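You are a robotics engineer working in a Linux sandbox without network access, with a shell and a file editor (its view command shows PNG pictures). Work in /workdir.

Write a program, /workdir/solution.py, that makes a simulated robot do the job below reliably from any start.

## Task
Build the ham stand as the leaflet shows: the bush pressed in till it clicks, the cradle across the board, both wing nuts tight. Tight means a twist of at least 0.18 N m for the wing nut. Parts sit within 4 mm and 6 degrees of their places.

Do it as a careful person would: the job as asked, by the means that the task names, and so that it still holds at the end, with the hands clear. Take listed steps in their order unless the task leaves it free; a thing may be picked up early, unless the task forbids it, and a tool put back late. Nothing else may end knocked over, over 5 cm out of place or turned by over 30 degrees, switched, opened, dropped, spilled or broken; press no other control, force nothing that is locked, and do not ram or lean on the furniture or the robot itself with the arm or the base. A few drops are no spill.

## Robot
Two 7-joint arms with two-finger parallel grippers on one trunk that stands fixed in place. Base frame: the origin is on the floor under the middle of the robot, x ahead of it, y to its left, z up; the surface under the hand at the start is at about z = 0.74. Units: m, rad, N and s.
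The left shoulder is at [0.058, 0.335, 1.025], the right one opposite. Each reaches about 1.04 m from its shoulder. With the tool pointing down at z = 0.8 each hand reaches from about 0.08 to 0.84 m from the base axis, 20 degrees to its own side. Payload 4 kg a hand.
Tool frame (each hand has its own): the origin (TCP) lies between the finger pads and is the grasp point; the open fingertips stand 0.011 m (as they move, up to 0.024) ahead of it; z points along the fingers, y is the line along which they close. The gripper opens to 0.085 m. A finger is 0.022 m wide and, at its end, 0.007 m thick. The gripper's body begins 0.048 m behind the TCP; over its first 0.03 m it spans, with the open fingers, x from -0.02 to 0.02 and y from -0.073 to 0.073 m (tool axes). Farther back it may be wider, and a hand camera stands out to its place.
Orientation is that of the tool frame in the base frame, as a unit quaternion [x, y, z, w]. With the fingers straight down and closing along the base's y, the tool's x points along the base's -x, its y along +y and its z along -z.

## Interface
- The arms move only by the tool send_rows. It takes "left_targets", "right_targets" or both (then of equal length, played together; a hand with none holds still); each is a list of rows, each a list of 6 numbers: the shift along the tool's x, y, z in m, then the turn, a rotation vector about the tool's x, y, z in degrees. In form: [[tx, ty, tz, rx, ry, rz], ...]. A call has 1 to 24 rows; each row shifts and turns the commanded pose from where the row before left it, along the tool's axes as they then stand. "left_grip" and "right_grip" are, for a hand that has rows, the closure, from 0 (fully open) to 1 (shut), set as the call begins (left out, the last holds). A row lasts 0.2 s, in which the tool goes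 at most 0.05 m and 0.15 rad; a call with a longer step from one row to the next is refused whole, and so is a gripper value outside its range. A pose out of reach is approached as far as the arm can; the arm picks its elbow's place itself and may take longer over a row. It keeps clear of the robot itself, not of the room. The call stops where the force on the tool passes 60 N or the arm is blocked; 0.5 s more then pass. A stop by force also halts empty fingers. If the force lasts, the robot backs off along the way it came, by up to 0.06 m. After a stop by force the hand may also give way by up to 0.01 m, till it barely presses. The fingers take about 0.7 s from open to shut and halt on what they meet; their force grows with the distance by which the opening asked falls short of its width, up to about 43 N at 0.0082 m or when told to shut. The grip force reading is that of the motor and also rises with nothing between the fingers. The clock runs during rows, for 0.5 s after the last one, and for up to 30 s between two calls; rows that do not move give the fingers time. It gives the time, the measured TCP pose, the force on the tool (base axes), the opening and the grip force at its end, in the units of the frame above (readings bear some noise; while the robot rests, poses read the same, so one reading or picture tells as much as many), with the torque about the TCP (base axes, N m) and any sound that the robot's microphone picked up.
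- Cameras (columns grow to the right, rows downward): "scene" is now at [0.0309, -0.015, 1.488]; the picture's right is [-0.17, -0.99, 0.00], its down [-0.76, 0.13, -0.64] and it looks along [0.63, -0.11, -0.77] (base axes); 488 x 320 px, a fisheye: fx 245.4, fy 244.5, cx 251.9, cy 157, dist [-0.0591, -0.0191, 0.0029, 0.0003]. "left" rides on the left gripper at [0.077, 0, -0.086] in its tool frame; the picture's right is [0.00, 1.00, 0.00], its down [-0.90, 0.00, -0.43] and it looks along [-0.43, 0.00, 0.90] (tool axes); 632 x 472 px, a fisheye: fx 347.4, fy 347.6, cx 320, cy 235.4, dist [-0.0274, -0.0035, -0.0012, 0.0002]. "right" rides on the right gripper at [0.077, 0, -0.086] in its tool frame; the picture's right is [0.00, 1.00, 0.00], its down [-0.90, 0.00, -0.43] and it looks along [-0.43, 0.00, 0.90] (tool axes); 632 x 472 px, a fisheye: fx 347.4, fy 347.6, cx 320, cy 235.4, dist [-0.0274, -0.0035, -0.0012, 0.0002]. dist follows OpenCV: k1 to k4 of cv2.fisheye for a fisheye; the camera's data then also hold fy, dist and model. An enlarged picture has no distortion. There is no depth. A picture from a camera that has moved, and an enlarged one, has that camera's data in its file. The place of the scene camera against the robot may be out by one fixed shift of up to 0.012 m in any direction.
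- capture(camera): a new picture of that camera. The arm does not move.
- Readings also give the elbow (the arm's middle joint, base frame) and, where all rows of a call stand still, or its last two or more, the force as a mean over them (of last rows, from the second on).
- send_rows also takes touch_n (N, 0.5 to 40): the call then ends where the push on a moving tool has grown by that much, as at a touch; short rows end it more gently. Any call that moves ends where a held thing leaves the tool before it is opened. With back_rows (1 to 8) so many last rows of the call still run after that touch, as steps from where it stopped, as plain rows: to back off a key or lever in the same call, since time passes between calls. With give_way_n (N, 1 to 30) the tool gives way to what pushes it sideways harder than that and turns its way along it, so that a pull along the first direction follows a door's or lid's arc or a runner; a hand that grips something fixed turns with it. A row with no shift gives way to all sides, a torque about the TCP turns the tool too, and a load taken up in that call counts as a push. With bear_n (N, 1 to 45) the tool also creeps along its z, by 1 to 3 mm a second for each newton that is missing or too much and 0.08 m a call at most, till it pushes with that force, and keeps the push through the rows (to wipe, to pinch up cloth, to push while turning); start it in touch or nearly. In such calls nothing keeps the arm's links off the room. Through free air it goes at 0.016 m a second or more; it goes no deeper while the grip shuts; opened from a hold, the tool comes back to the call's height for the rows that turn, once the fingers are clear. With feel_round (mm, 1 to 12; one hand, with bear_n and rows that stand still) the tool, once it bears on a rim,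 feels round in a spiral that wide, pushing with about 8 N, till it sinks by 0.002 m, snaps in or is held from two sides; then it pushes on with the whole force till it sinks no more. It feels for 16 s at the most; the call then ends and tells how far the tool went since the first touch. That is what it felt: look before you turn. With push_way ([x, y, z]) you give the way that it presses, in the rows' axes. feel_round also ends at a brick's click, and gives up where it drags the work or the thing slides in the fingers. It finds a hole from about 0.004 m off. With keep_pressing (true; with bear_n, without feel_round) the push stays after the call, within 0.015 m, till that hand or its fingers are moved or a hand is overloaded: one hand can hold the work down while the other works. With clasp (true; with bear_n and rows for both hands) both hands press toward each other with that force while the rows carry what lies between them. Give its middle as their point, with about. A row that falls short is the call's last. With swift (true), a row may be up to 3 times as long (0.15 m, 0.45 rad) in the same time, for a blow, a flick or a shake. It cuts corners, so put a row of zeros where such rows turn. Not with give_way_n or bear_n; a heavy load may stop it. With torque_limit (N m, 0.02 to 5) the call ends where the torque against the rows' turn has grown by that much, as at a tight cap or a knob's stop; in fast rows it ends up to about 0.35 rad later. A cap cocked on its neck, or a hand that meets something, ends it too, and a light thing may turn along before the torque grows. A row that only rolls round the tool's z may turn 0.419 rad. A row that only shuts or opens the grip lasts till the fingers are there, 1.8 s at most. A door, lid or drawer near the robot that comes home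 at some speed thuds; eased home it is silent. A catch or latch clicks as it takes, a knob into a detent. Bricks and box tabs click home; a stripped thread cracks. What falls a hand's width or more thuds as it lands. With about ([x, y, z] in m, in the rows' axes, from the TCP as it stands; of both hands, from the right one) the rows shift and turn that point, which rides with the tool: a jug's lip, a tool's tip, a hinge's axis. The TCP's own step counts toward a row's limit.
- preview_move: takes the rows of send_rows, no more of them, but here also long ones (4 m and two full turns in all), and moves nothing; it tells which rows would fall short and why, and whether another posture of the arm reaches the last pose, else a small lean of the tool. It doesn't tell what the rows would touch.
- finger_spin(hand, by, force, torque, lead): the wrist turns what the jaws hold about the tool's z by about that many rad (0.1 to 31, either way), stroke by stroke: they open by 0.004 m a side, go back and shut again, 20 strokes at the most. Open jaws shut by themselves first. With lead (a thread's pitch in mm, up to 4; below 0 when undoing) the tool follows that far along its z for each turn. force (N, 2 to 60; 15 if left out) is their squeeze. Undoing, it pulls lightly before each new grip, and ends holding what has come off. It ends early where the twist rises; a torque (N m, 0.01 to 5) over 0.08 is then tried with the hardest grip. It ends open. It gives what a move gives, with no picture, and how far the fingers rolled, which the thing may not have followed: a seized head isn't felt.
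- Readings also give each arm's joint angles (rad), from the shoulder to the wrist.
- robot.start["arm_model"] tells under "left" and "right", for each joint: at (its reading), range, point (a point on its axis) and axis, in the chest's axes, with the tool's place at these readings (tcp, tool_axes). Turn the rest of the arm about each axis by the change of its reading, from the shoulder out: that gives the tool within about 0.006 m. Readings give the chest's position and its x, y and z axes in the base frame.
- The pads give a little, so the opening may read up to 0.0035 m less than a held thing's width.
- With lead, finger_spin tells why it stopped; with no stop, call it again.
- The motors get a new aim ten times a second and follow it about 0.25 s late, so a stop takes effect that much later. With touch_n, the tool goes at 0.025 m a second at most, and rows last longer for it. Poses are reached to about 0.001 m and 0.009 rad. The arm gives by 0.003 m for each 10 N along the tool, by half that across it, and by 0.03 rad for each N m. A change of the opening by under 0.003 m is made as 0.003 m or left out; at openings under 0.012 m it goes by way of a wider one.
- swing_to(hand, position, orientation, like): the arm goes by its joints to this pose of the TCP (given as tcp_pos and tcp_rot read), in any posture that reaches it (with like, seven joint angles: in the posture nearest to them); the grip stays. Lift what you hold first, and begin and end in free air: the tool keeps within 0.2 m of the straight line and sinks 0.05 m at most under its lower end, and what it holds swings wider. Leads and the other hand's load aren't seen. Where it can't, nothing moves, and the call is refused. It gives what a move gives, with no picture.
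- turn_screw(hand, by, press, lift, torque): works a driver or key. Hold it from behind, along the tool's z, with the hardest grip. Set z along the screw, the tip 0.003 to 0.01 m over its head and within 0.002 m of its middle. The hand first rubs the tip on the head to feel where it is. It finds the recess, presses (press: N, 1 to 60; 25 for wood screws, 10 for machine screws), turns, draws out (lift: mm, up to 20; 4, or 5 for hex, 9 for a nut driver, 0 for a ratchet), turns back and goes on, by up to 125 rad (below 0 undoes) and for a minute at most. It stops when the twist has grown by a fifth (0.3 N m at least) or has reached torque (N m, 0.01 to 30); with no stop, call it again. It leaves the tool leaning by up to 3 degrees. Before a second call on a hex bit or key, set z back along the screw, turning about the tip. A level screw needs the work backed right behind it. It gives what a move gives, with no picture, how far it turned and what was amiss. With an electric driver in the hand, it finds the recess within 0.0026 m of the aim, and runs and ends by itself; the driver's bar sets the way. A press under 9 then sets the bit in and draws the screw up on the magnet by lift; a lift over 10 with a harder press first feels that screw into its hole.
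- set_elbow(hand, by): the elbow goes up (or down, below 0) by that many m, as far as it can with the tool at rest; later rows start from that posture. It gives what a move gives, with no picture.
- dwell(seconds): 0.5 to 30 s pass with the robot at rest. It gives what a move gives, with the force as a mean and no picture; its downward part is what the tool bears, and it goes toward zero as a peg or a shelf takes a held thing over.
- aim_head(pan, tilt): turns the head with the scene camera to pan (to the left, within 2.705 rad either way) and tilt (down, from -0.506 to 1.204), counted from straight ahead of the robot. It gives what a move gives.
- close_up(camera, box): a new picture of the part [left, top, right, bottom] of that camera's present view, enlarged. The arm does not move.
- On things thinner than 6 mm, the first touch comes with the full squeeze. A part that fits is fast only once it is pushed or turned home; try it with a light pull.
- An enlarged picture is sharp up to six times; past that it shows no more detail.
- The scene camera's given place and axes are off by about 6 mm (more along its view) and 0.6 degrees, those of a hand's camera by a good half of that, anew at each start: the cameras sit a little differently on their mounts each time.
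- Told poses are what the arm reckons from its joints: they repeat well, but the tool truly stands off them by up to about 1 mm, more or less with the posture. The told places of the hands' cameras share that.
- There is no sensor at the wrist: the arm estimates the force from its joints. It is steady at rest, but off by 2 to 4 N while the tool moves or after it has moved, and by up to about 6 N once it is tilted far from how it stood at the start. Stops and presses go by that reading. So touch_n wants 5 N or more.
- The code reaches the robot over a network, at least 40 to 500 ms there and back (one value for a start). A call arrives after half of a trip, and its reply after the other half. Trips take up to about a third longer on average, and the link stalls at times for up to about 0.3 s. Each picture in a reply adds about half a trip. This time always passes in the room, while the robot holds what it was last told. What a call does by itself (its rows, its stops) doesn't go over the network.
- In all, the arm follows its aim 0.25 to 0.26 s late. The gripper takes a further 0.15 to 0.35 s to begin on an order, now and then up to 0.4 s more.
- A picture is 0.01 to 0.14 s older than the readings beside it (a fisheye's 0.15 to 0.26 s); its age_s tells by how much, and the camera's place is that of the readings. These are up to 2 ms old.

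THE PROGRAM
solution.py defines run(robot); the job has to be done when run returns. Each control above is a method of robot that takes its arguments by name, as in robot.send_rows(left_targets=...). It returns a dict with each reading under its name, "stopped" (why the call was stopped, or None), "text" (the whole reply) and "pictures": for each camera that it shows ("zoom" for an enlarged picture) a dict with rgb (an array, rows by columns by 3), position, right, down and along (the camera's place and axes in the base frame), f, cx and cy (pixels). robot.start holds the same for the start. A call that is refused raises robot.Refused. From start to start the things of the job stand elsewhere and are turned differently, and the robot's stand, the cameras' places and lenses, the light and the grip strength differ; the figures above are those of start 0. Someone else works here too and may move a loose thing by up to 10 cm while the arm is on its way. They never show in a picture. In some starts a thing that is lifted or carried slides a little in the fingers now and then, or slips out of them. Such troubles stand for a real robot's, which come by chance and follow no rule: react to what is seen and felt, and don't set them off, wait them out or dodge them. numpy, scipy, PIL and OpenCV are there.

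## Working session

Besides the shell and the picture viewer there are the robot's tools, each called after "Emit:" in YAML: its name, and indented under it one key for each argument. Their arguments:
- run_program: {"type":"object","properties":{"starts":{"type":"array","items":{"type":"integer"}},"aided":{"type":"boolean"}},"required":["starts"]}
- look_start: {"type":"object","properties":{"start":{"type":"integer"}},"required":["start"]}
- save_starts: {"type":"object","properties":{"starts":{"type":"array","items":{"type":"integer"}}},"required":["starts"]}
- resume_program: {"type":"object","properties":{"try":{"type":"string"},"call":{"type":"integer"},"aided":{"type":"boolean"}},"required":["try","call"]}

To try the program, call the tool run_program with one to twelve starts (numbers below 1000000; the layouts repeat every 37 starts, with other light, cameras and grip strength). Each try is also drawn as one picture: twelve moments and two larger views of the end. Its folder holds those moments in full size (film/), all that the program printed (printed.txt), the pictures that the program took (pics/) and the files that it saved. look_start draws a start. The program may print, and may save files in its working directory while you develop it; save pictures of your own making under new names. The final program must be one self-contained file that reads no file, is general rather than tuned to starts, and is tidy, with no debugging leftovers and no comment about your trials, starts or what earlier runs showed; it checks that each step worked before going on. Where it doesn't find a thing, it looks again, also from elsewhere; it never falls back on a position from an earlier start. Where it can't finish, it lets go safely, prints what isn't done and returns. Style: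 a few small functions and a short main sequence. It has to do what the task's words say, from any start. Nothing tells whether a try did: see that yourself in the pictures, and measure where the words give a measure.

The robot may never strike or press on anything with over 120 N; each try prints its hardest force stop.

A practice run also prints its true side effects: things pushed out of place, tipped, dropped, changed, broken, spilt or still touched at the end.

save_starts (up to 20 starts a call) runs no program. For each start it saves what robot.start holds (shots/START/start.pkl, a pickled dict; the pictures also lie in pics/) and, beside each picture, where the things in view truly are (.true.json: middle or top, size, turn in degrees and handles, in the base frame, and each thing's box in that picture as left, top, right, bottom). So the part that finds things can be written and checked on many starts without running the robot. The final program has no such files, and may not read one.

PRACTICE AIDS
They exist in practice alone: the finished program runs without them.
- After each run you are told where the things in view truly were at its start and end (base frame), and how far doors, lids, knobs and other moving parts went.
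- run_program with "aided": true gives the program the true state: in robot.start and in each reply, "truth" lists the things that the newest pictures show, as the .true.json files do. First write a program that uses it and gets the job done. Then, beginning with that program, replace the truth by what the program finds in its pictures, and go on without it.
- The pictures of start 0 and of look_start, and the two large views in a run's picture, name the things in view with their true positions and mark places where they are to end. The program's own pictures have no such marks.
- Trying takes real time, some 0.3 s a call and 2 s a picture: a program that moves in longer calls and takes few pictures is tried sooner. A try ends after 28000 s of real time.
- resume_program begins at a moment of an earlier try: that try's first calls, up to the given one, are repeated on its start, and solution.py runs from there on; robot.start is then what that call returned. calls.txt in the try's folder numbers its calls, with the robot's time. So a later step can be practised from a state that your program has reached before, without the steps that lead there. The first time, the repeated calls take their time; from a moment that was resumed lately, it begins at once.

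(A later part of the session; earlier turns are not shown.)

```bash
cd /workdir && cat src/c_fit.py src/d_arm.py
```

```text
# ---------------------------------------------------------------- pictures

def sectors(directions):
    """Which of eight ways each line runs."""
    return np.round(np.arctan2(directions[:, 1], directions[:, 0]) * 8 / np.pi).astype(int) % 8


def edge_layer(dx, dy, sector):
    """Where a picture with these gradients has a crisp edge that runs one of the eight ways (0 to 1)."""
    c, s = np.float32([np.cos(sector * np.pi / 8), np.sin(sector * np.pi / 8)])
    slope = np.maximum(norm(dy * c - dx * s, axis=2) - norm(dx * c + dy * s, axis=2), 0)
    slope = np.maximum(slope - 0.7 * cv2.blur(slope, (7, 7)), 0)
    return cv2.dilate(slope / (slope + 0.2), np.ones((3, 3), np.uint8))


class View:
    """An enlarged picture, with the pose of its camera and the solids that may stand in the way."""

    def __init__(self, picture, pose, blockers=()):
        self.rgb, self.f = picture["rgb"], picture["f"]
        self.centre = np.array([picture["cx"], picture["cy"]])
        self.pose, self.blockers = pose, list(blockers)
        self.tone = cv2.GaussianBlur(np.sqrt(self.rgb.astype(np.float32) + 8), (0, 0), 1.0)
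        self.layers = lru_cache(None)(self.layers)

    def layers(self, shrink):
        """The edges of each direction in a shrunken copy."""
        dy, dx = np.gradient(cv2.resize(self.tone, None, fx=shrink, fy=shrink, interpolation=cv2.INTER_AREA), axis=(0, 1))
        return np.array([cv2.blur(edge_layer(dx, dy, sector), (3, 3)) for sector in range(8)])

    def pixels(self, points):
        local = carry(inv(self.pose), points)
        return self.f * local[..., :2] / np.maximum(local[..., 2:], 0.01) + self.centre

    def shows(self, pixels, margin=3):
        return np.all((pixels > margin) & (pixels < np.array(self.rgb.shape[1::-1]) - 1 - margin), -1)

    def sample(self, image, pixels):
        pixels = pixels.astype(np.float32)
        return cv2.remap(image, pixels[..., 0], pixels[..., 1], cv2.INTER_LINEAR, borderMode=cv2.BORDER_REPLICATE)

    def tint(self, kind, T):
        """How well the top of a thing at a pose shows in its own tint (0 to 1)."""
        return tinted(self.sample(self.tone, self.pixels(kind.top(T))[None]), kind.tint).mean()

    def scale(self, point):
        """Pixels to the metre at a point."""
        return self.f / max(carry(inv(self.pose), point)[2], 0.01)


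class Edges:
    """The edges of a solid that a view should show, and the picture's contrast across each."""

    def __init__(self, view, solid, T):
        eye = spot(view.pose)
        points, tangents = solid.seen_from(carry(inv(T), eye))
        keep = view.shows(view.pixels(carry(T, points)))
        self.framed = keep.sum()
        for blocker, place in view.blockers:
            keep[keep] = ~blocker.hides(carry(inv(place) @ T, points[keep]), carry(inv(place), eye))
        self.view, self.points = view, points[keep]
        self.scale = view.scale(carry(T, self.points.mean(0) if keep.any() else solid.middle))
        self.origin = view.pixels(carry(T, self.points))
        along = view.pixels(carry(T, self.points + tangents[keep] * MM)) - self.origin
        along /= norm(along, axis=1)[:, None] + 1e-9
        self.across = np.c_[-along[:, 1], along[:, 0]]
        span = min(int(1.5 * MM * self.scale), 50) + 6
        self.steps = np.arange(-span, span + 1.0)
        self.contrast = self.profile(along) if len(self.points) else np.zeros((0, len(self.steps)))

    def profile(self, along):
        grid = self.origin[:, None] + self.across[:, None] * self.steps[:, None]
        tone = sum(self.view.sample(self.view.tone, grid + k * along[:, None]) for k in (-2, 0, 2)) / 3
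        slope = norm(np.gradient(tone, axis=1), axis=2)
        crisp = np.maximum(slope - cv2.blur(slope, (11, 1)), 0)
        return crisp / (crisp + 0.25)

    def scores(self, poses, cell):
        """Roughly how well the picture has the edges where each of many poses puts them."""
        if not len(self.points):
            return np.zeros(len(poses))
        shrink = min(1, 2 ** (np.round(-2 * np.log2(cell * self.scale)) / 2))
        layers = self.view.layers(shrink)
        points, across = thinned(self.points, 100), thinned(self.across, 100)
        pixels = self.view.pixels(carry(poses.astype(np.float32), points.astype(np.float32)))
        column, row = np.clip((pixels + 0.5) * shrink, 0, np.array(layers.shape[:0:-1]) - 1).astype(int).T
        return layers[sectors(across[:, ::-1] * [1, -1])[:, None], row, column].mean(0)

    def offsets(self, T):
        return np.sum((self.view.pixels(carry(T, self.points)) - self.origin) * self.across, 1)

    def pulls(self, T, width):
        """How far each edge wants to go (m), how surely, and how a shift and turn of T would move it."""
        gaps = self.steps - self.offsets(T)[:, None]
        weight = self.contrast ** 3 * np.exp(-0.5 * (gaps / max(width * self.scale, 1.3)) ** 2)
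        total = weight.sum(1) + 1e-9
        world = carry(T, self.points)
        local = carry(inv(self.view.pose), world)
        slope = np.c_[self.across, -np.sum(self.across * local[:, :2], 1) / local[:, 2]] / local[:, 2:]
        slope = slope @ self.view.pose[:3, :3].T * self.view.f / self.scale
        return ((weight * gaps).sum(1) / total / self.scale, total / (total + 0.1),
                np.c_[slope, np.cross(world - spot(T), slope)])

    def found(self, T, width=0.3 * MM):
        """For each edge, how clearly the picture has it where T puts it (0 to 1)."""
        near = np.abs(self.steps - self.offsets(T)[:, None]) <= max(width * self.scale, 1.0)
        return np.minimum((self.contrast * near).max(1, initial=0) * 2, 1)


def freedom(mm, degrees, axes=np.eye(4), pivot=np.zeros(3)):
    """The stiffness that ties a fit to its first guess: its play along some axes, and about them at a pivot."""
    play = np.r_[np.broadcast_to(mm, 3) * MM, np.radians(np.broadcast_to(degrees, 3))]
    lever = np.eye(6)
    lever[:3, 3:] = np.cross(pivot, np.eye(3))
    lever = np.kron(np.eye(2), axes[:3, :3].T) @ lever
    return lever.T @ np.diag(play ** -2.0) @ lever


def nudged(T, six):
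    return at(spot(T) + six[:3], twist(six) @ T)


def sweep(edges, guess, tie):
    """The likeliest pose within the play of a tie, found by trying many, ever closer round the best."""
    spread, dice, best = np.linalg.cholesky(inv(tie)), np.random.default_rng(0), np.zeros((1, 6))
    for scatter, cell, count in ((1, 0.8 * MM, 2500), (0.3, 0.45 * MM, 1200), (0.12, 0.25 * MM, 600)):
        tries = best[dice.integers(len(best), size=count)] + scatter * dice.standard_normal((count, 6))
        moves = tries @ spread.T
        poses = np.tile(guess, (count, 1, 1))
        poses[:, :3, :3] = Rotation.from_rotvec(moves[:, 3:]).as_matrix() @ guess[:3, :3]
        poses[:, :3, 3] += moves[:, :3]
        scores = np.mean([e.scores(poses, cell) for e in edges], 0) - 0.002 * np.sum(tries ** 2, 1)
        best = tries[np.argsort(-scores)[:25]]
    return poses[scores.argmax()]


def fit(views, solid, guess, tie):
    """Slides a solid (or one for each view) till its edges lie on the pictures'.

    Gives its pose, the share of its edges that are found, and how much speaks for it in all.
    """
    solids = solid if isinstance(solid, list) else [solid] * len(views)
    T = sweep([Edges(view, shape, guess) for view, shape in zip(views, solids)], guess, tie)
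    edges = [Edges(view, shape, T) for view, shape in zip(views, solids)]
    for width in np.geomspace(0.6 * MM, 0.15 * MM, 8):
        stiffness, force = tie.copy(), -tie @ np.r_[spot(T) - spot(guess), untwist(T @ inv(guess))[3:]]
        for e in edges:
            gap, sure, lever = e.pulls(T, width)
            weight = sure * 12 / max(len(gap), 40) / max(width / 2, 0.15 * MM, 0.5 / e.scale) ** 2
            stiffness += lever.T @ (lever * weight[:, None])
            force += lever.T @ (weight * gap)
        T = nudged(T, np.linalg.solve(stiffness, force))
    found = np.concatenate([e.found(T) for e in edges])
    return T, found.sum() / max(len(found), 25, 0.25 * sum(e.framed for e in edges)), np.sum(found - 0.4)


# ---------------------------------------------------------------- searching a picture

class Chart:
    """A view seen from straight above, as level slices that tell where it has edges of each direction, or a tint."""

    def __init__(self, view, centre, half, cell):
        self.view, self.centre, self.cell, self.count = view, centre, cell, int(half / cell)
        ticks = np.arange(-self.count, self.count + 1) * cell
        self.grid = centre + np.stack(np.meshgrid(ticks, ticks, 0, indexing="ij"), -1)[:, :, 0]
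        self.tone = cv2.GaussianBlur(view.tone, (0, 0), max(0.5 * cell * view.scale(centre), 0.5))
        self.slice, self.edges, self.tinted = (lru_cache(60)(method) for method in (self.slice, self.edges, self.tinted))

    def slice(self, level):
        pixels = self.view.pixels(self.grid + level * 2 * self.cell * UP)
        tone, shown = self.view.sample(self.tone, pixels), self.view.shows(pixels)[..., None]
        return tone, *(slope * shown for slope in np.gradient(tone, axis=(0, 1)))

    def edges(self, level, sector):
        return edge_layer(*self.slice(level)[1:], sector)

    def tinted(self, level, tint):
        return tinted(self.slice(level)[0], tint)

    def scores(self, kind, T, margin):
        """How well a kind's edges and tint match for each shift of the pose T over the chart, short of a margin."""
        def mean(points, layer, keys):
            cells = np.round(points / self.cell / [1, 1, 2]).astype(int) + [margin, margin, 0]
            size = 2 * (self.count - margin) + 1
            return sum(layer(k, key)[i:i + size, j:j + size] for (i, j, k), key in zip(cells, keys)) / len(points)

        eye = spot(self.view.pose) - self.centre
        points, tangents = (thinned(column, 90) for column in kind.solid.seen_from(carry(inv(T), eye)))
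        points, tangents = carry(T, points), tangents @ T[:3, :3].T
        tangents -= (points - eye) * tangents[:, 2:] / (points - eye)[:, 2:]
        return mean(points, self.edges, sectors(tangents)) * (0.5 + 0.5 * mean(kind.top(T), self.tinted, [kind.tint] * 24))

    def search(self, kind, poses, count):
        """The likeliest places on the chart for a thing in any of some poses over the origin."""
        margin = int(max(norm(carry(T, kind.solid.points)[:, :2], axis=1).max() for T in poses) / self.cell) + 2
        peaks, chosen = [], []
        for T in poses:
            scores = self.scores(kind, T, margin)
            tops = np.argwhere(scores == cv2.dilate(scores, np.ones((13, 13), np.uint8)))
            for i, j in tops[np.argsort(-scores[tuple(tops.T)])[:count]]:
                peaks.append((scores[i, j], shift(*self.grid[margin + i, margin + j]) @ T))
        for _, T in sorted(peaks, key=lambda peak: -peak[0]):
            middle = carry(T, kind.solid.middle)
            if all(norm(middle - carry(C, kind.solid.middle)) > 6 * self.cell or kind.skew(T, C) > 25 for C in chosen):
                chosen.append(T)
                if len(chosen) == count:
                    break
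        return chosen


def tinted(tone, tint):
    """How well tones keep to a tint (0 to 1): to bounds on the logarithms of red and of blue over green."""
    hue = 2 * np.log(tone[..., ::2] / tone[..., 1:2])
    return np.clip(1 + np.minimum(hue - np.float32(tint[::2]), np.float32(tint[1::2]) - hue).min(-1) / 0.08, 0, 1)


def spy(chart, kind, poses, count, play):
    """The best sightings of a kind on a chart, as their worth (0 to 1) and pose, the best first."""
    view, sightings = chart.view, []
    for guess in chart.search(kind, poses, count):
        T, match, _ = fit([view], kind.solid, guess, freedom(play, (0.1, 0.1, 3), pivot=guess[:3, :3] @ kind.solid.middle))
        sightings.append((match * (0.5 + 0.5 * view.tint(kind, T)), T))
    return sorted(sightings, key=lambda sighting: -sighting[0])


# ---------------------------------------------------------------- arms

def euler_zyz(R):
    tilt = np.arccos(np.clip(R[..., 2, 2], -1, 1))
    return np.stack([np.arctan2(R[..., 1, 2], R[..., 0, 2]), tilt, np.arctan2(R[..., 2, 1], -R[..., 2, 0])], -1)


def wrapped(radians):
    return (radians + np.pi) % (2 * np.pi) - np.pi


class Arm:
    """The kinematics of one arm: where joint angles put the tool, and which angles suit a tool pose."""

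    SWIVELS = np.radians([-50, -25, 0, 25, 50])

    def __init__(self, model, chest):
        self.rest, self.limits = np.array(model["at"]), np.array(model["range"])
        self.points, self.axes = carry(chest, model["point"]), np.array(model["axis"]) @ chest[:3, :3].T
        self.axes /= norm(self.axes, axis=1)[:, None]
        self.tool = shift(*model["tcp"])
        self.tool[:3, :3] = np.array(model["tool_axes"]).T
        self.tool = chest @ self.tool
        self.shoulder = np.r_[self.points[0, :2], self.points[1, 2]]
        ends = np.array([self.points[1], self.points[3], self.points[5], spot(self.tool)])
        links = np.vstack([UP, np.diff(ends, axis=0)])
        self.lengths = norm(links[1:], axis=1)
        self.signs = np.ones(7)
        self.signs[::2] = np.sign(np.sum(links * self.axes[::2], 1))
        self.roll = turn("z", -heading(self.tool_pose(np.zeros((1, 7)))[0, :3, 0]))[:3, :3]

    def tool_pose(self, angles):
        R, p = np.eye(3), np.zeros(3)
        for point, axis, change in zip(self.points, self.axes, (angles - self.rest).T):
            step = Rotation.from_rotvec(change[:, None] * axis).as_matrix()
            R, p = R @ step, p + np.einsum("...ij,...j->...i", R, point - step @ point)
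        T = np.tile(np.eye(4), (len(angles), 1, 1))
        T[:, :3, :3], T[:, :3, 3] = R, p
        return T @ self.tool

    def postures(self, poses):
        """For tool poses (n): joint angles (n, k, 7) with the elbow up, and how awkward each is (inf: impossible)."""
        upper, fore, hand = self.lengths
        way = poses[:, :3, 3] - hand * poses[:, :3, 2] - self.shoulder
        span = norm(way, axis=1)[:, None]
        way = (way / span)[:, None]
        bend = np.arccos(np.clip((span ** 2 - upper ** 2 - fore ** 2) / (2 * upper * fore), -1, 1))
        lift = np.arctan2(fore * np.sin(bend), upper + fore * np.cos(bend))[..., None]
        level = np.cross(UP, way)
        level /= norm(level, axis=-1, keepdims=True)
        hinge = np.cos(self.SWIVELS)[:, None] * level + np.sin(self.SWIVELS)[:, None] * np.cross(way, level)
        frames = []
        for tip in (lift, lift - bend[..., None]):
            z = np.cos(tip) * way + np.sin(tip) * np.cross(way, hinge)
            frames.append(np.stack([np.cross(hinge, z), hinge, z], -1))
        wrist = euler_zyz(np.swapaxes(frames[1], -1, -2) @ poses[:, None, :3, :3] @ self.roll)
        trunk = np.concatenate([euler_zyz(frames[0]), np.broadcast_to(bend[..., None], wrist[..., :1].shape)], -1)
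        flipped = wrist * [1, -1, 1] + [np.pi, 0, np.pi]
        angles = wrapped(np.concatenate([np.concatenate([trunk, w], -1) for w in (wrist, flipped)], 1)) * self.signs
        room = np.minimum(angles - self.limits[:, 0], self.limits[:, 1] - angles)
        tight = np.maximum(0, 1 - room / [0.5, 0.5, 0.5, 0.9, 1.2, 0.45, 0.6])
        cost = (3 * tight ** 2).sum(-1) + 0.4 * np.tile(self.SWIVELS, 2) ** 2
        cost += np.maximum(0, 1 - np.abs(angles[..., 5]) / 0.35)
        return angles, np.where(np.all(room > [0.2, 0.1, 0.2, 0.3, 0.3, 0.1, 0.2], -1), cost, np.inf)

    def posture(self, poses, near, keep=0.2):
        """The joint angles for the first of some poses that suit them all, and how awkward they are."""
        angles, cost = self.postures(np.array(poses))
        cost = cost.max(0)
        best = np.argmin(np.minimum(cost, 9) + keep * np.abs(angles[0] - near).sum(1))
        return angles[0, best], cost[best]
```

```bash
cd /workdir && cat src/e_hand.py src/f_plan.py src/g_bench.py
```

```text
# ---------------------------------------------------------------- the things on the table

TABLE = 0.74


class Thing:
    """A thing of some kind at a pose; a part also has a seat on the board and the parts that bear it there."""

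    def __init__(self, kind, seat=None, bearers=(), pose=None):
        self.kind, self.seat, self.bearers, self.pose = kind, seat, bearers, pose
        self.fitted = False

    @property
    def middle(self):
        return carry(self.pose, self.kind.solid.middle)


class Relief:
    """The height of whatever stands on the table, to the millimetre."""

    CORNER, SHAPE = np.array([0.1, -0.9]), (1200, 1800)

    def __init__(self, things):
        self.things = [thing for thing in things if thing.pose is not None]
        points = np.vstack([np.zeros((0, 3))] + [carry(thing.pose, thing.kind.skin) for thing in self.things])
        points = points[np.argsort(points[:, 2])]
        self.maps = {0: np.full(self.SHAPE, TABLE, np.float32)}
        self.maps[0][self.cells(points)] = np.maximum(points[:, 2], TABLE)

    def cells(self, points):
        return tuple(np.clip((points[..., i] - self.CORNER[i]) / MM, 0, self.SHAPE[i] - 1).astype(np.int32) for i in (0, 1))

    def height(self, points, margin=1):
        """The greatest height within a margin (mm) of each point."""
        if margin not in self.maps:
            self.maps[margin] = cv2.dilate(self.maps[0], np.ones((2 * margin + 1,) * 2, np.uint8))
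        return self.maps[margin][self.cells(points)]

    def room(self, poses, points, margin):
        """For each pose, how far the points that it carries stay above everything within the margin."""
        points = carry(poses.astype(np.float32), points.astype(np.float32))
        return (points[..., 2] - self.height(points, margin)).min(-1)


class Trouble(Exception):
    """A step did not go as it should."""


# ---------------------------------------------------------------- hands

CAMERA = shift(0.077, 0, -0.086) @ turn("y", -25.56) @ turn("z", 90)
DOWN = turn("y", 180)


def backed(T, distance):
    return T @ shift(z=-distance)


class Hand:
    """One arm with its gripper and camera. It keeps its measured pose, its aim and what it holds."""

    def __init__(self, robot, name):
        self.robot, self.name, start = robot, name, robot.start
        chest = shift(*start["chest position"])
        chest[:3, :3] = np.array(start["chest axes"]).T
        self.arm, self.lens, self.mount = Arm(start["arm_model"][name], chest), start["pictures"][name], CAMERA
        self.home = shift(*self.arm.shoulder + [0.36, np.sign(self.arm.shoulder[1]) * 0.1, 0.06]) @ turn("z", 180) @ DOWN
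        self.load, self.in_hand, self.heard = None, None, ""
        self.note(start)

    def note(self, reply, aim=None):
        """Takes in the readings. The aim counts where the tool got there; gives whether the call ran to its end."""
        rot, place, self.angles, self.width, self.force = (np.array(reply[f"{self.name}_{key}"]) for key in (
            "tcp_rot", "tcp_pos", "joint angles", "width", "wrist_force"))
        self.pose, self.reply = twist(np.r_[place, Rotation.from_quat(rot).as_rotvec()]), reply
        reached = aim is not None and not reply["stopped"] and norm(spot(aim) - place) < 15 * MM
        self.aim = aim if reached else self.pose
        self.heard += "".join(line for line in reply["text"].splitlines() if line.startswith("heard"))
        return reached

    def send(self, rows, aim, **options):
        options[self.name + "_targets"] = np.c_[np.array(rows)[:, :3], np.degrees(np.array(rows)[:, 3:])].tolist()
        return self.note(self.robot.send_rows(**options), aim)

    def glide(self, T, pace=30 * MM, **options):
        """Goes straight to a pose, by so much a row; gives whether it got there."""
        count = int(max(norm(spot(T) - spot(self.aim)) / pace, swivel(T, self.aim) / 7)) + 1
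        path = [between(self.aim, T, part) for part in np.linspace(0, 1, count + 1)]
        for first in range(0, count, 24):
            leg = path[first:first + 25]
            if not self.send([untwist(inv(a) @ b) for a, b in zip(leg, leg[1:])], leg[-1], **options):
                return False
        return True

    def go(self, T, **options):
        if not self.glide(T, **options):
            raise Trouble(f"the {self.name} arm was held up")

    def open(self, opening):
        """Sets the opening, in millimetres."""
        if abs(self.width / MM - opening) > 1.5 or not opening:
            self.send([np.zeros(6)], self.aim, **{self.name + "_grip": float(max(0, 1 - opening / 85.3))})

    def settle(self):
        self.note(self.robot.dwell(seconds=0.5), self.aim)

    def hull(self):
        """Points on the hand and its load, in the tool frame."""
        load = carry(self.in_hand, self.load.kind.solid.points[::4]) if self.load else np.zeros((0, 3))
        return np.vstack([fingers(round(self.width / MM)).points[::2], BODY_SKIN, load])

    def can_glide(self, A, B, relief, near, least=-np.inf):
        """Whether the straight way is in reach and no tighter than its ends, of which the last has some room."""
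        path = np.array([between(A, B, part) for part in np.linspace(0, 1, 12)])
        room = relief.room(path, self.hull(), 3)
        angles, cost = self.arm.posture(path[:0:-1], near, 5)
        free = room[-1] > least and room.min() >= min(room[[0, -1]].min(), 5 * MM) - 1e-4
        return free and np.isfinite(cost) and np.abs(angles - near).max() < 1.5

    def can_swing(self, A, B, first, last, relief):
        part = np.linspace(0, 1, 60)[:, None]
        path = self.arm.tool_pose(first + part * (last - first))
        path[:, :3, 3] += (1 - part) * (spot(A) - spot(path[0])) + part * (spot(B) - spot(path[-1]))
        stray = norm(spot(path) - spot(A) - part * (spot(B) - spot(A)), axis=1).max()
        sinks = min(A[2, 3], B[2, 3]) - path[:, 2, 3].min()
        return stray < 0.19 and sinks < 0.045 and relief.room(path, self.hull(), 20).min() > 20 * MM

    def withdrawn(self, T, height):
        """The pose raised, and drawn towards the shoulder as far as the arm's length asks."""
        way = spot(backed(raised(T, height), self.arm.lengths[2])) - self.arm.shoulder
        excess = norm(way[:2]) - np.sqrt(max(0.71 ** 2 - way[2] ** 2, 0))
        return shift(*-way[:2] / norm(way[:2]) * np.clip(excess, 0, height), height) @ T

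    def travel(self, T, relief, then=(), detour=True):
        """Goes through free air to a pose, in a posture that also suits the poses that follow."""
        angles = self.arm.posture([T, *then], self.angles)[0]
        if np.abs(angles - self.angles).max() < 0.7 and self.can_glide(self.aim, T, relief, self.angles):
            return self.go(T)
        for up, down in sorted(product(np.arange(0, 0.3, 0.04), repeat=2), key=sum):
            A, B = self.withdrawn(self.aim, up), self.withdrawn(T, down)
            first = self.arm.posture([A], self.angles, 5)[0] if up else self.angles
            last, cost = self.arm.posture([B], angles, 5)
            if (np.isfinite(cost) and self.can_swing(A, B, first, last, relief) and self.can_glide(B, T, relief, last)
                    and (not up or self.can_glide(self.aim, A, relief, self.angles))):
                if up:
                    self.go(A)
                if self.swing(B, last):
                    return self.go(T) if down else None
                break
        if not detour:
            raise Trouble(f"the {self.name} arm finds no free way")
        via = self.withdrawn(between(self.aim, T, 0.5), 0.02)
        via = at((spot(via) + spot(self.home)) / 2 * [1, 1, 0] + [0, 0, 1.1], via)
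        self.travel(via if np.isfinite(self.arm.posture([via], angles)[1]) else self.home, relief, detour=False)
        self.travel(T, relief, then, detour=False)

    def park(self, relief):
        """Goes aside with the fingers down, turned as the wrist likes it."""
        poses = [self.home @ turn("z", yaw) for yaw in range(0, 360, 30)]
        ways = [self.arm.posture([T], self.angles) for T in poses]
        self.travel(poses[np.argmin([cost + np.abs(angles - self.angles).max() for angles, cost in ways])], relief)

    def swing(self, T, angles):
        """Goes to a pose by the joints; gives whether the robot took the order."""
        try:
            reply = self.robot.swing_to(hand=self.name, position=spot(T).tolist(), like=angles.tolist(),
                                        orientation=Rotation.from_matrix(T[:3, :3]).as_quat().tolist())
        except self.robot.Refused:
            return False
        if not self.note(reply, T):
            raise Trouble(f"the {self.name} arm was held up")
        return True

    def view(self, points, others=(), widest=330):
        """An enlarged picture round some points, in which the fingers, the load and other things may be in the way."""
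        self.settle()
        picture = close_up(self.robot, self.name, self.lens, carry(inv(self.pose @ self.mount), points), widest)
        self.pose = at(spot(self.pose), camera_pose(picture) @ inv(CAMERA))
        if self.load:
            self.load.pose = self.pose @ self.in_hand
        blockers = [(fingers(round(self.width / MM)), self.pose), (PALM, self.pose)]
        return View(picture, self.pose @ self.mount, blockers + [(thing.kind.solid, thing.pose) for thing in others])

    def calibrate(self):
        """Finds how the camera sits on the hand from where it sees the finger pads."""
        views, pads = [], []
        for opening in (21, 76):
            self.open(opening)
            self.settle()
            pads.append(pad_sides(self.width / MM))
            corners = carry(inv(CAMERA), pads[-1].points)
            views.append(View(close_up(self.robot, self.name, self.lens, corners, 330, 30), np.eye(4)))
        T, match, _ = fit(views, pads, inv(CAMERA), freedom(3, 0.3))
        if match > 0.6:
            self.mount = inv(T)
        return match


def camera_pose(picture):
    T = shift(*picture["position"])
    T[:3, :3] = Rotation.from_matrix(np.array([picture[axis] for axis in ("right", "down", "along")]).T).as_matrix()
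    return T


def close_up(robot, camera, lens, points, widest, border=12):
    """The camera's enlarged picture round points that are given in its own frame."""
    aside = norm(points[:, :2], axis=1, keepdims=True) + 1e-9
    off_axis = np.arctan2(aside, points[:, 2:])
    pixels = lens["f"] * points[:, :2] / aside * off_axis * (1 + lens["dist"][0] * off_axis ** 2) + [lens["cx"], lens["cy"]]
    size = np.array(lens["rgb"].shape[1::-1])
    low, high = np.clip(pixels.min(0), 0, size), np.clip(pixels.max(0), 0, size)
    side = np.clip((high - low).max() + 2 * border, size[0] / 6, min(widest, size[1]))
    corner = np.clip((low + high - side) / 2, 0, size - side)
    return robot.close_up(camera=camera, box=np.r_[corner, corner + side].astype(int).tolist())["pictures"]["zoom"]


# ---------------------------------------------------------------- choosing grips

STANDOFF, LIFT = 50 * MM, 35 * MM


def clearance(relief, tools, width):
    """What it costs in nearness to other things to open, come in and close at these tool poses (inf: a collision)."""
    points = np.vstack([fingers(opening).points for opening in (width, opening_for(width))])
    points = points[(points[:, 2] > 0) | (np.arange(len(points)) % 3 == 0)]
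    cost = np.full(len(tools), np.inf)
    free = np.flatnonzero(relief.room(tools, points[::9], 1) > MM)
    for hull, margin, least in ((BODY_SKIN, 9, 7 * MM), (points, 1, MM)):
        for distance in (0, STANDOFF):
            free = free[relief.room(backed(tools[free], distance), hull, margin) > least]
    cost[free] = np.clip(1 - relief.room(tools[free], points, 3) / (3.5 * MM), 0, 1) * 1.5
    return cost


def grip_costs(hand, kind, pose, relief, rise, lean=50):
    """How awkward each grip is for a hand with the part at a pose, and the twin of the pose that makes it so."""
    grips, widths, dislike = kind.grips
    twins = pose @ kind.twins
    tools = twins[:, None] @ grips
    tilt = np.degrees(np.arccos(np.clip(-tools[..., 2, 2], -1, 1)))
    cost = (tilt / lean) ** 2
    wrist = spot(backed(tools, hand.arm.lengths[2]))
    cost[(tilt > 95) | (norm(wrist - hand.arm.shoulder, axis=-1) > 0.75) | (wrist[..., 0] < 0.24)] = np.inf
    for width in np.unique(widths):
        some = np.isfinite(cost) & (widths == width)
        cost[some] += clearance(relief, tools[some], width)
    some = np.isfinite(cost)
    stages = (tools[some], raised(tools[some], rise), backed(tools[some], STANDOFF))
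    cost[some] += np.max([hand.arm.postures(stage)[1] for stage in stages], 0).min(1)
    return cost.min(0) + dislike, twins[cost.argmin(0)]


def rise_over(kind):
    """How far a part is raised to come clear of its seat."""
    return kind.depth + 20 * MM


def plan(hands, thing, seat, stops, relief, shunned):
    """The next move of a part on the cheapest way to its seat, directly or by stops on the table.

    Gives the hand, the grip's number, the part's pose as that grip counts it, the pose to put it in
    and whether that is the seat.
    """
    kind = thing.kind

    def table(pose, *more):
        costs, twins = zip(*(grip_costs(hand, kind, pose, relief, *more) for hand in hands))
        return np.array(costs), np.array(twins)

    (taking, sources), ends = table(thing.pose, LIFT), [table(seat, rise_over(kind), kind.lean)]
    for hand, grip in shunned:
        taking[hands.index(hand), grip] += 4
    if (taking + ends[0][0]).min() > 9:
        ends += [table(stop, LIFT) for stop in stops]
    putting = np.array([costs for costs, _ in ends])
    left = np.r_[0, np.full(len(ends) - 1, np.inf)]
    for _ in range(3):
        onward = (putting + left[:, None, None]).min(0)
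        left[1:] = (putting[1:] + onward).min((1, 2)) + 5
    total = taking + putting + left[:, None, None]
    if not np.isfinite(total.min()):
        raise Trouble(f"no hand can bring the {kind.name} to its place")
    end, h, grip = np.unravel_index(total.argmin(), total.shape)
    return hands[h], grip, sources[h, grip], ends[end][1][h, grip], end == 0


def stops_for(kind, board, relief):
    """Free places in front of the board to put a part down in, in every way that it can lie."""
    sides = np.clip([0.03, -0.04, 0.1], board.pose[1, 3] - 0.13, board.pose[1, 3] + 0.13)
    stops = [shift(board.pose[0, 3] - 0.15, y, TABLE) @ lay for y in sides for lay in kind.lays(30)]
    room = relief.room(np.array(stops), kind.solid.points[::4], 15)
    return [stop for stop, free in zip(stops, room > -0.5 * MM) if free]


# ---------------------------------------------------------------- the bench

def parts_in_order():
    """The parts in the leaflet's order, each with its seat on the board and the places on other parts that bear it."""
    def place(x, y, z, yaw=0):
        return shift(x * MM, y * MM, z * MM) @ turn("z", yaw)

    bush = Thing(BUSH, place(0, -125, -14))
    uprights = [Thing(UPRIGHT, place(42, 135, -16, 180)), Thing(UPRIGHT, place(-42, 135, -16))]
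    grooves = [(upright, np.array([5, 0, 156]) * MM) for upright in uprights]
    studs = [(upright, np.array([-3, 0, 232]) * MM) for upright in uprights]
    return [Thing(DISH, place(0, 10, -6.5)), bush, Thing(CRADLE, place(0, -125, -8), [(bush, 23 * MM * UP)]), *uprights,
            Thing(BRACE, place(0, 135, 80), grooves), Thing(SADDLE, place(0, 135, 140), studs),
            *(Thing(SLEEVE, place(x, 135, 166), [stud]) for x, stud in zip((45, -45), studs)),
            Thing(BAR, place(0, 135, 196), studs),
            *(Thing(NUT, place(x, 135, 204), [stud]) for x, stud in zip((45, -45), studs))]


class Bench:
    """The robot's hands and all that it knows to be on the table."""

    def __init__(self, robot):
        self.robot, self.hands = robot, [Hand(robot, "left"), Hand(robot, "right")]
        self.board, self.trays, self.parts = Thing(BOARD), [Thing(TRAY), Thing(TRAY)], parts_in_order()
        self.leaflet, self.holder = Thing(LEAFLET), Thing(HOLDER)
        self.things = [self.board, *self.trays, self.leaflet, self.holder, *self.parts]

    def relief(self, *left_out):
        left_out += tuple(hand.load for hand in self.hands)
        return Relief([thing for thing in self.things if thing not in left_out])

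    def shift_board(self, pose):
        for part in self.parts:
            if part.fitted:
                part.pose = pose @ inv(self.board.pose) @ part.pose
        self.board.pose = pose

    def make_way(self, hand):
        """Takes the other hand aside."""
        for other in self.hands:
            if other is not hand and norm(spot(other.pose) - spot(other.home)) > 0.02:
                other.park(self.relief())
```

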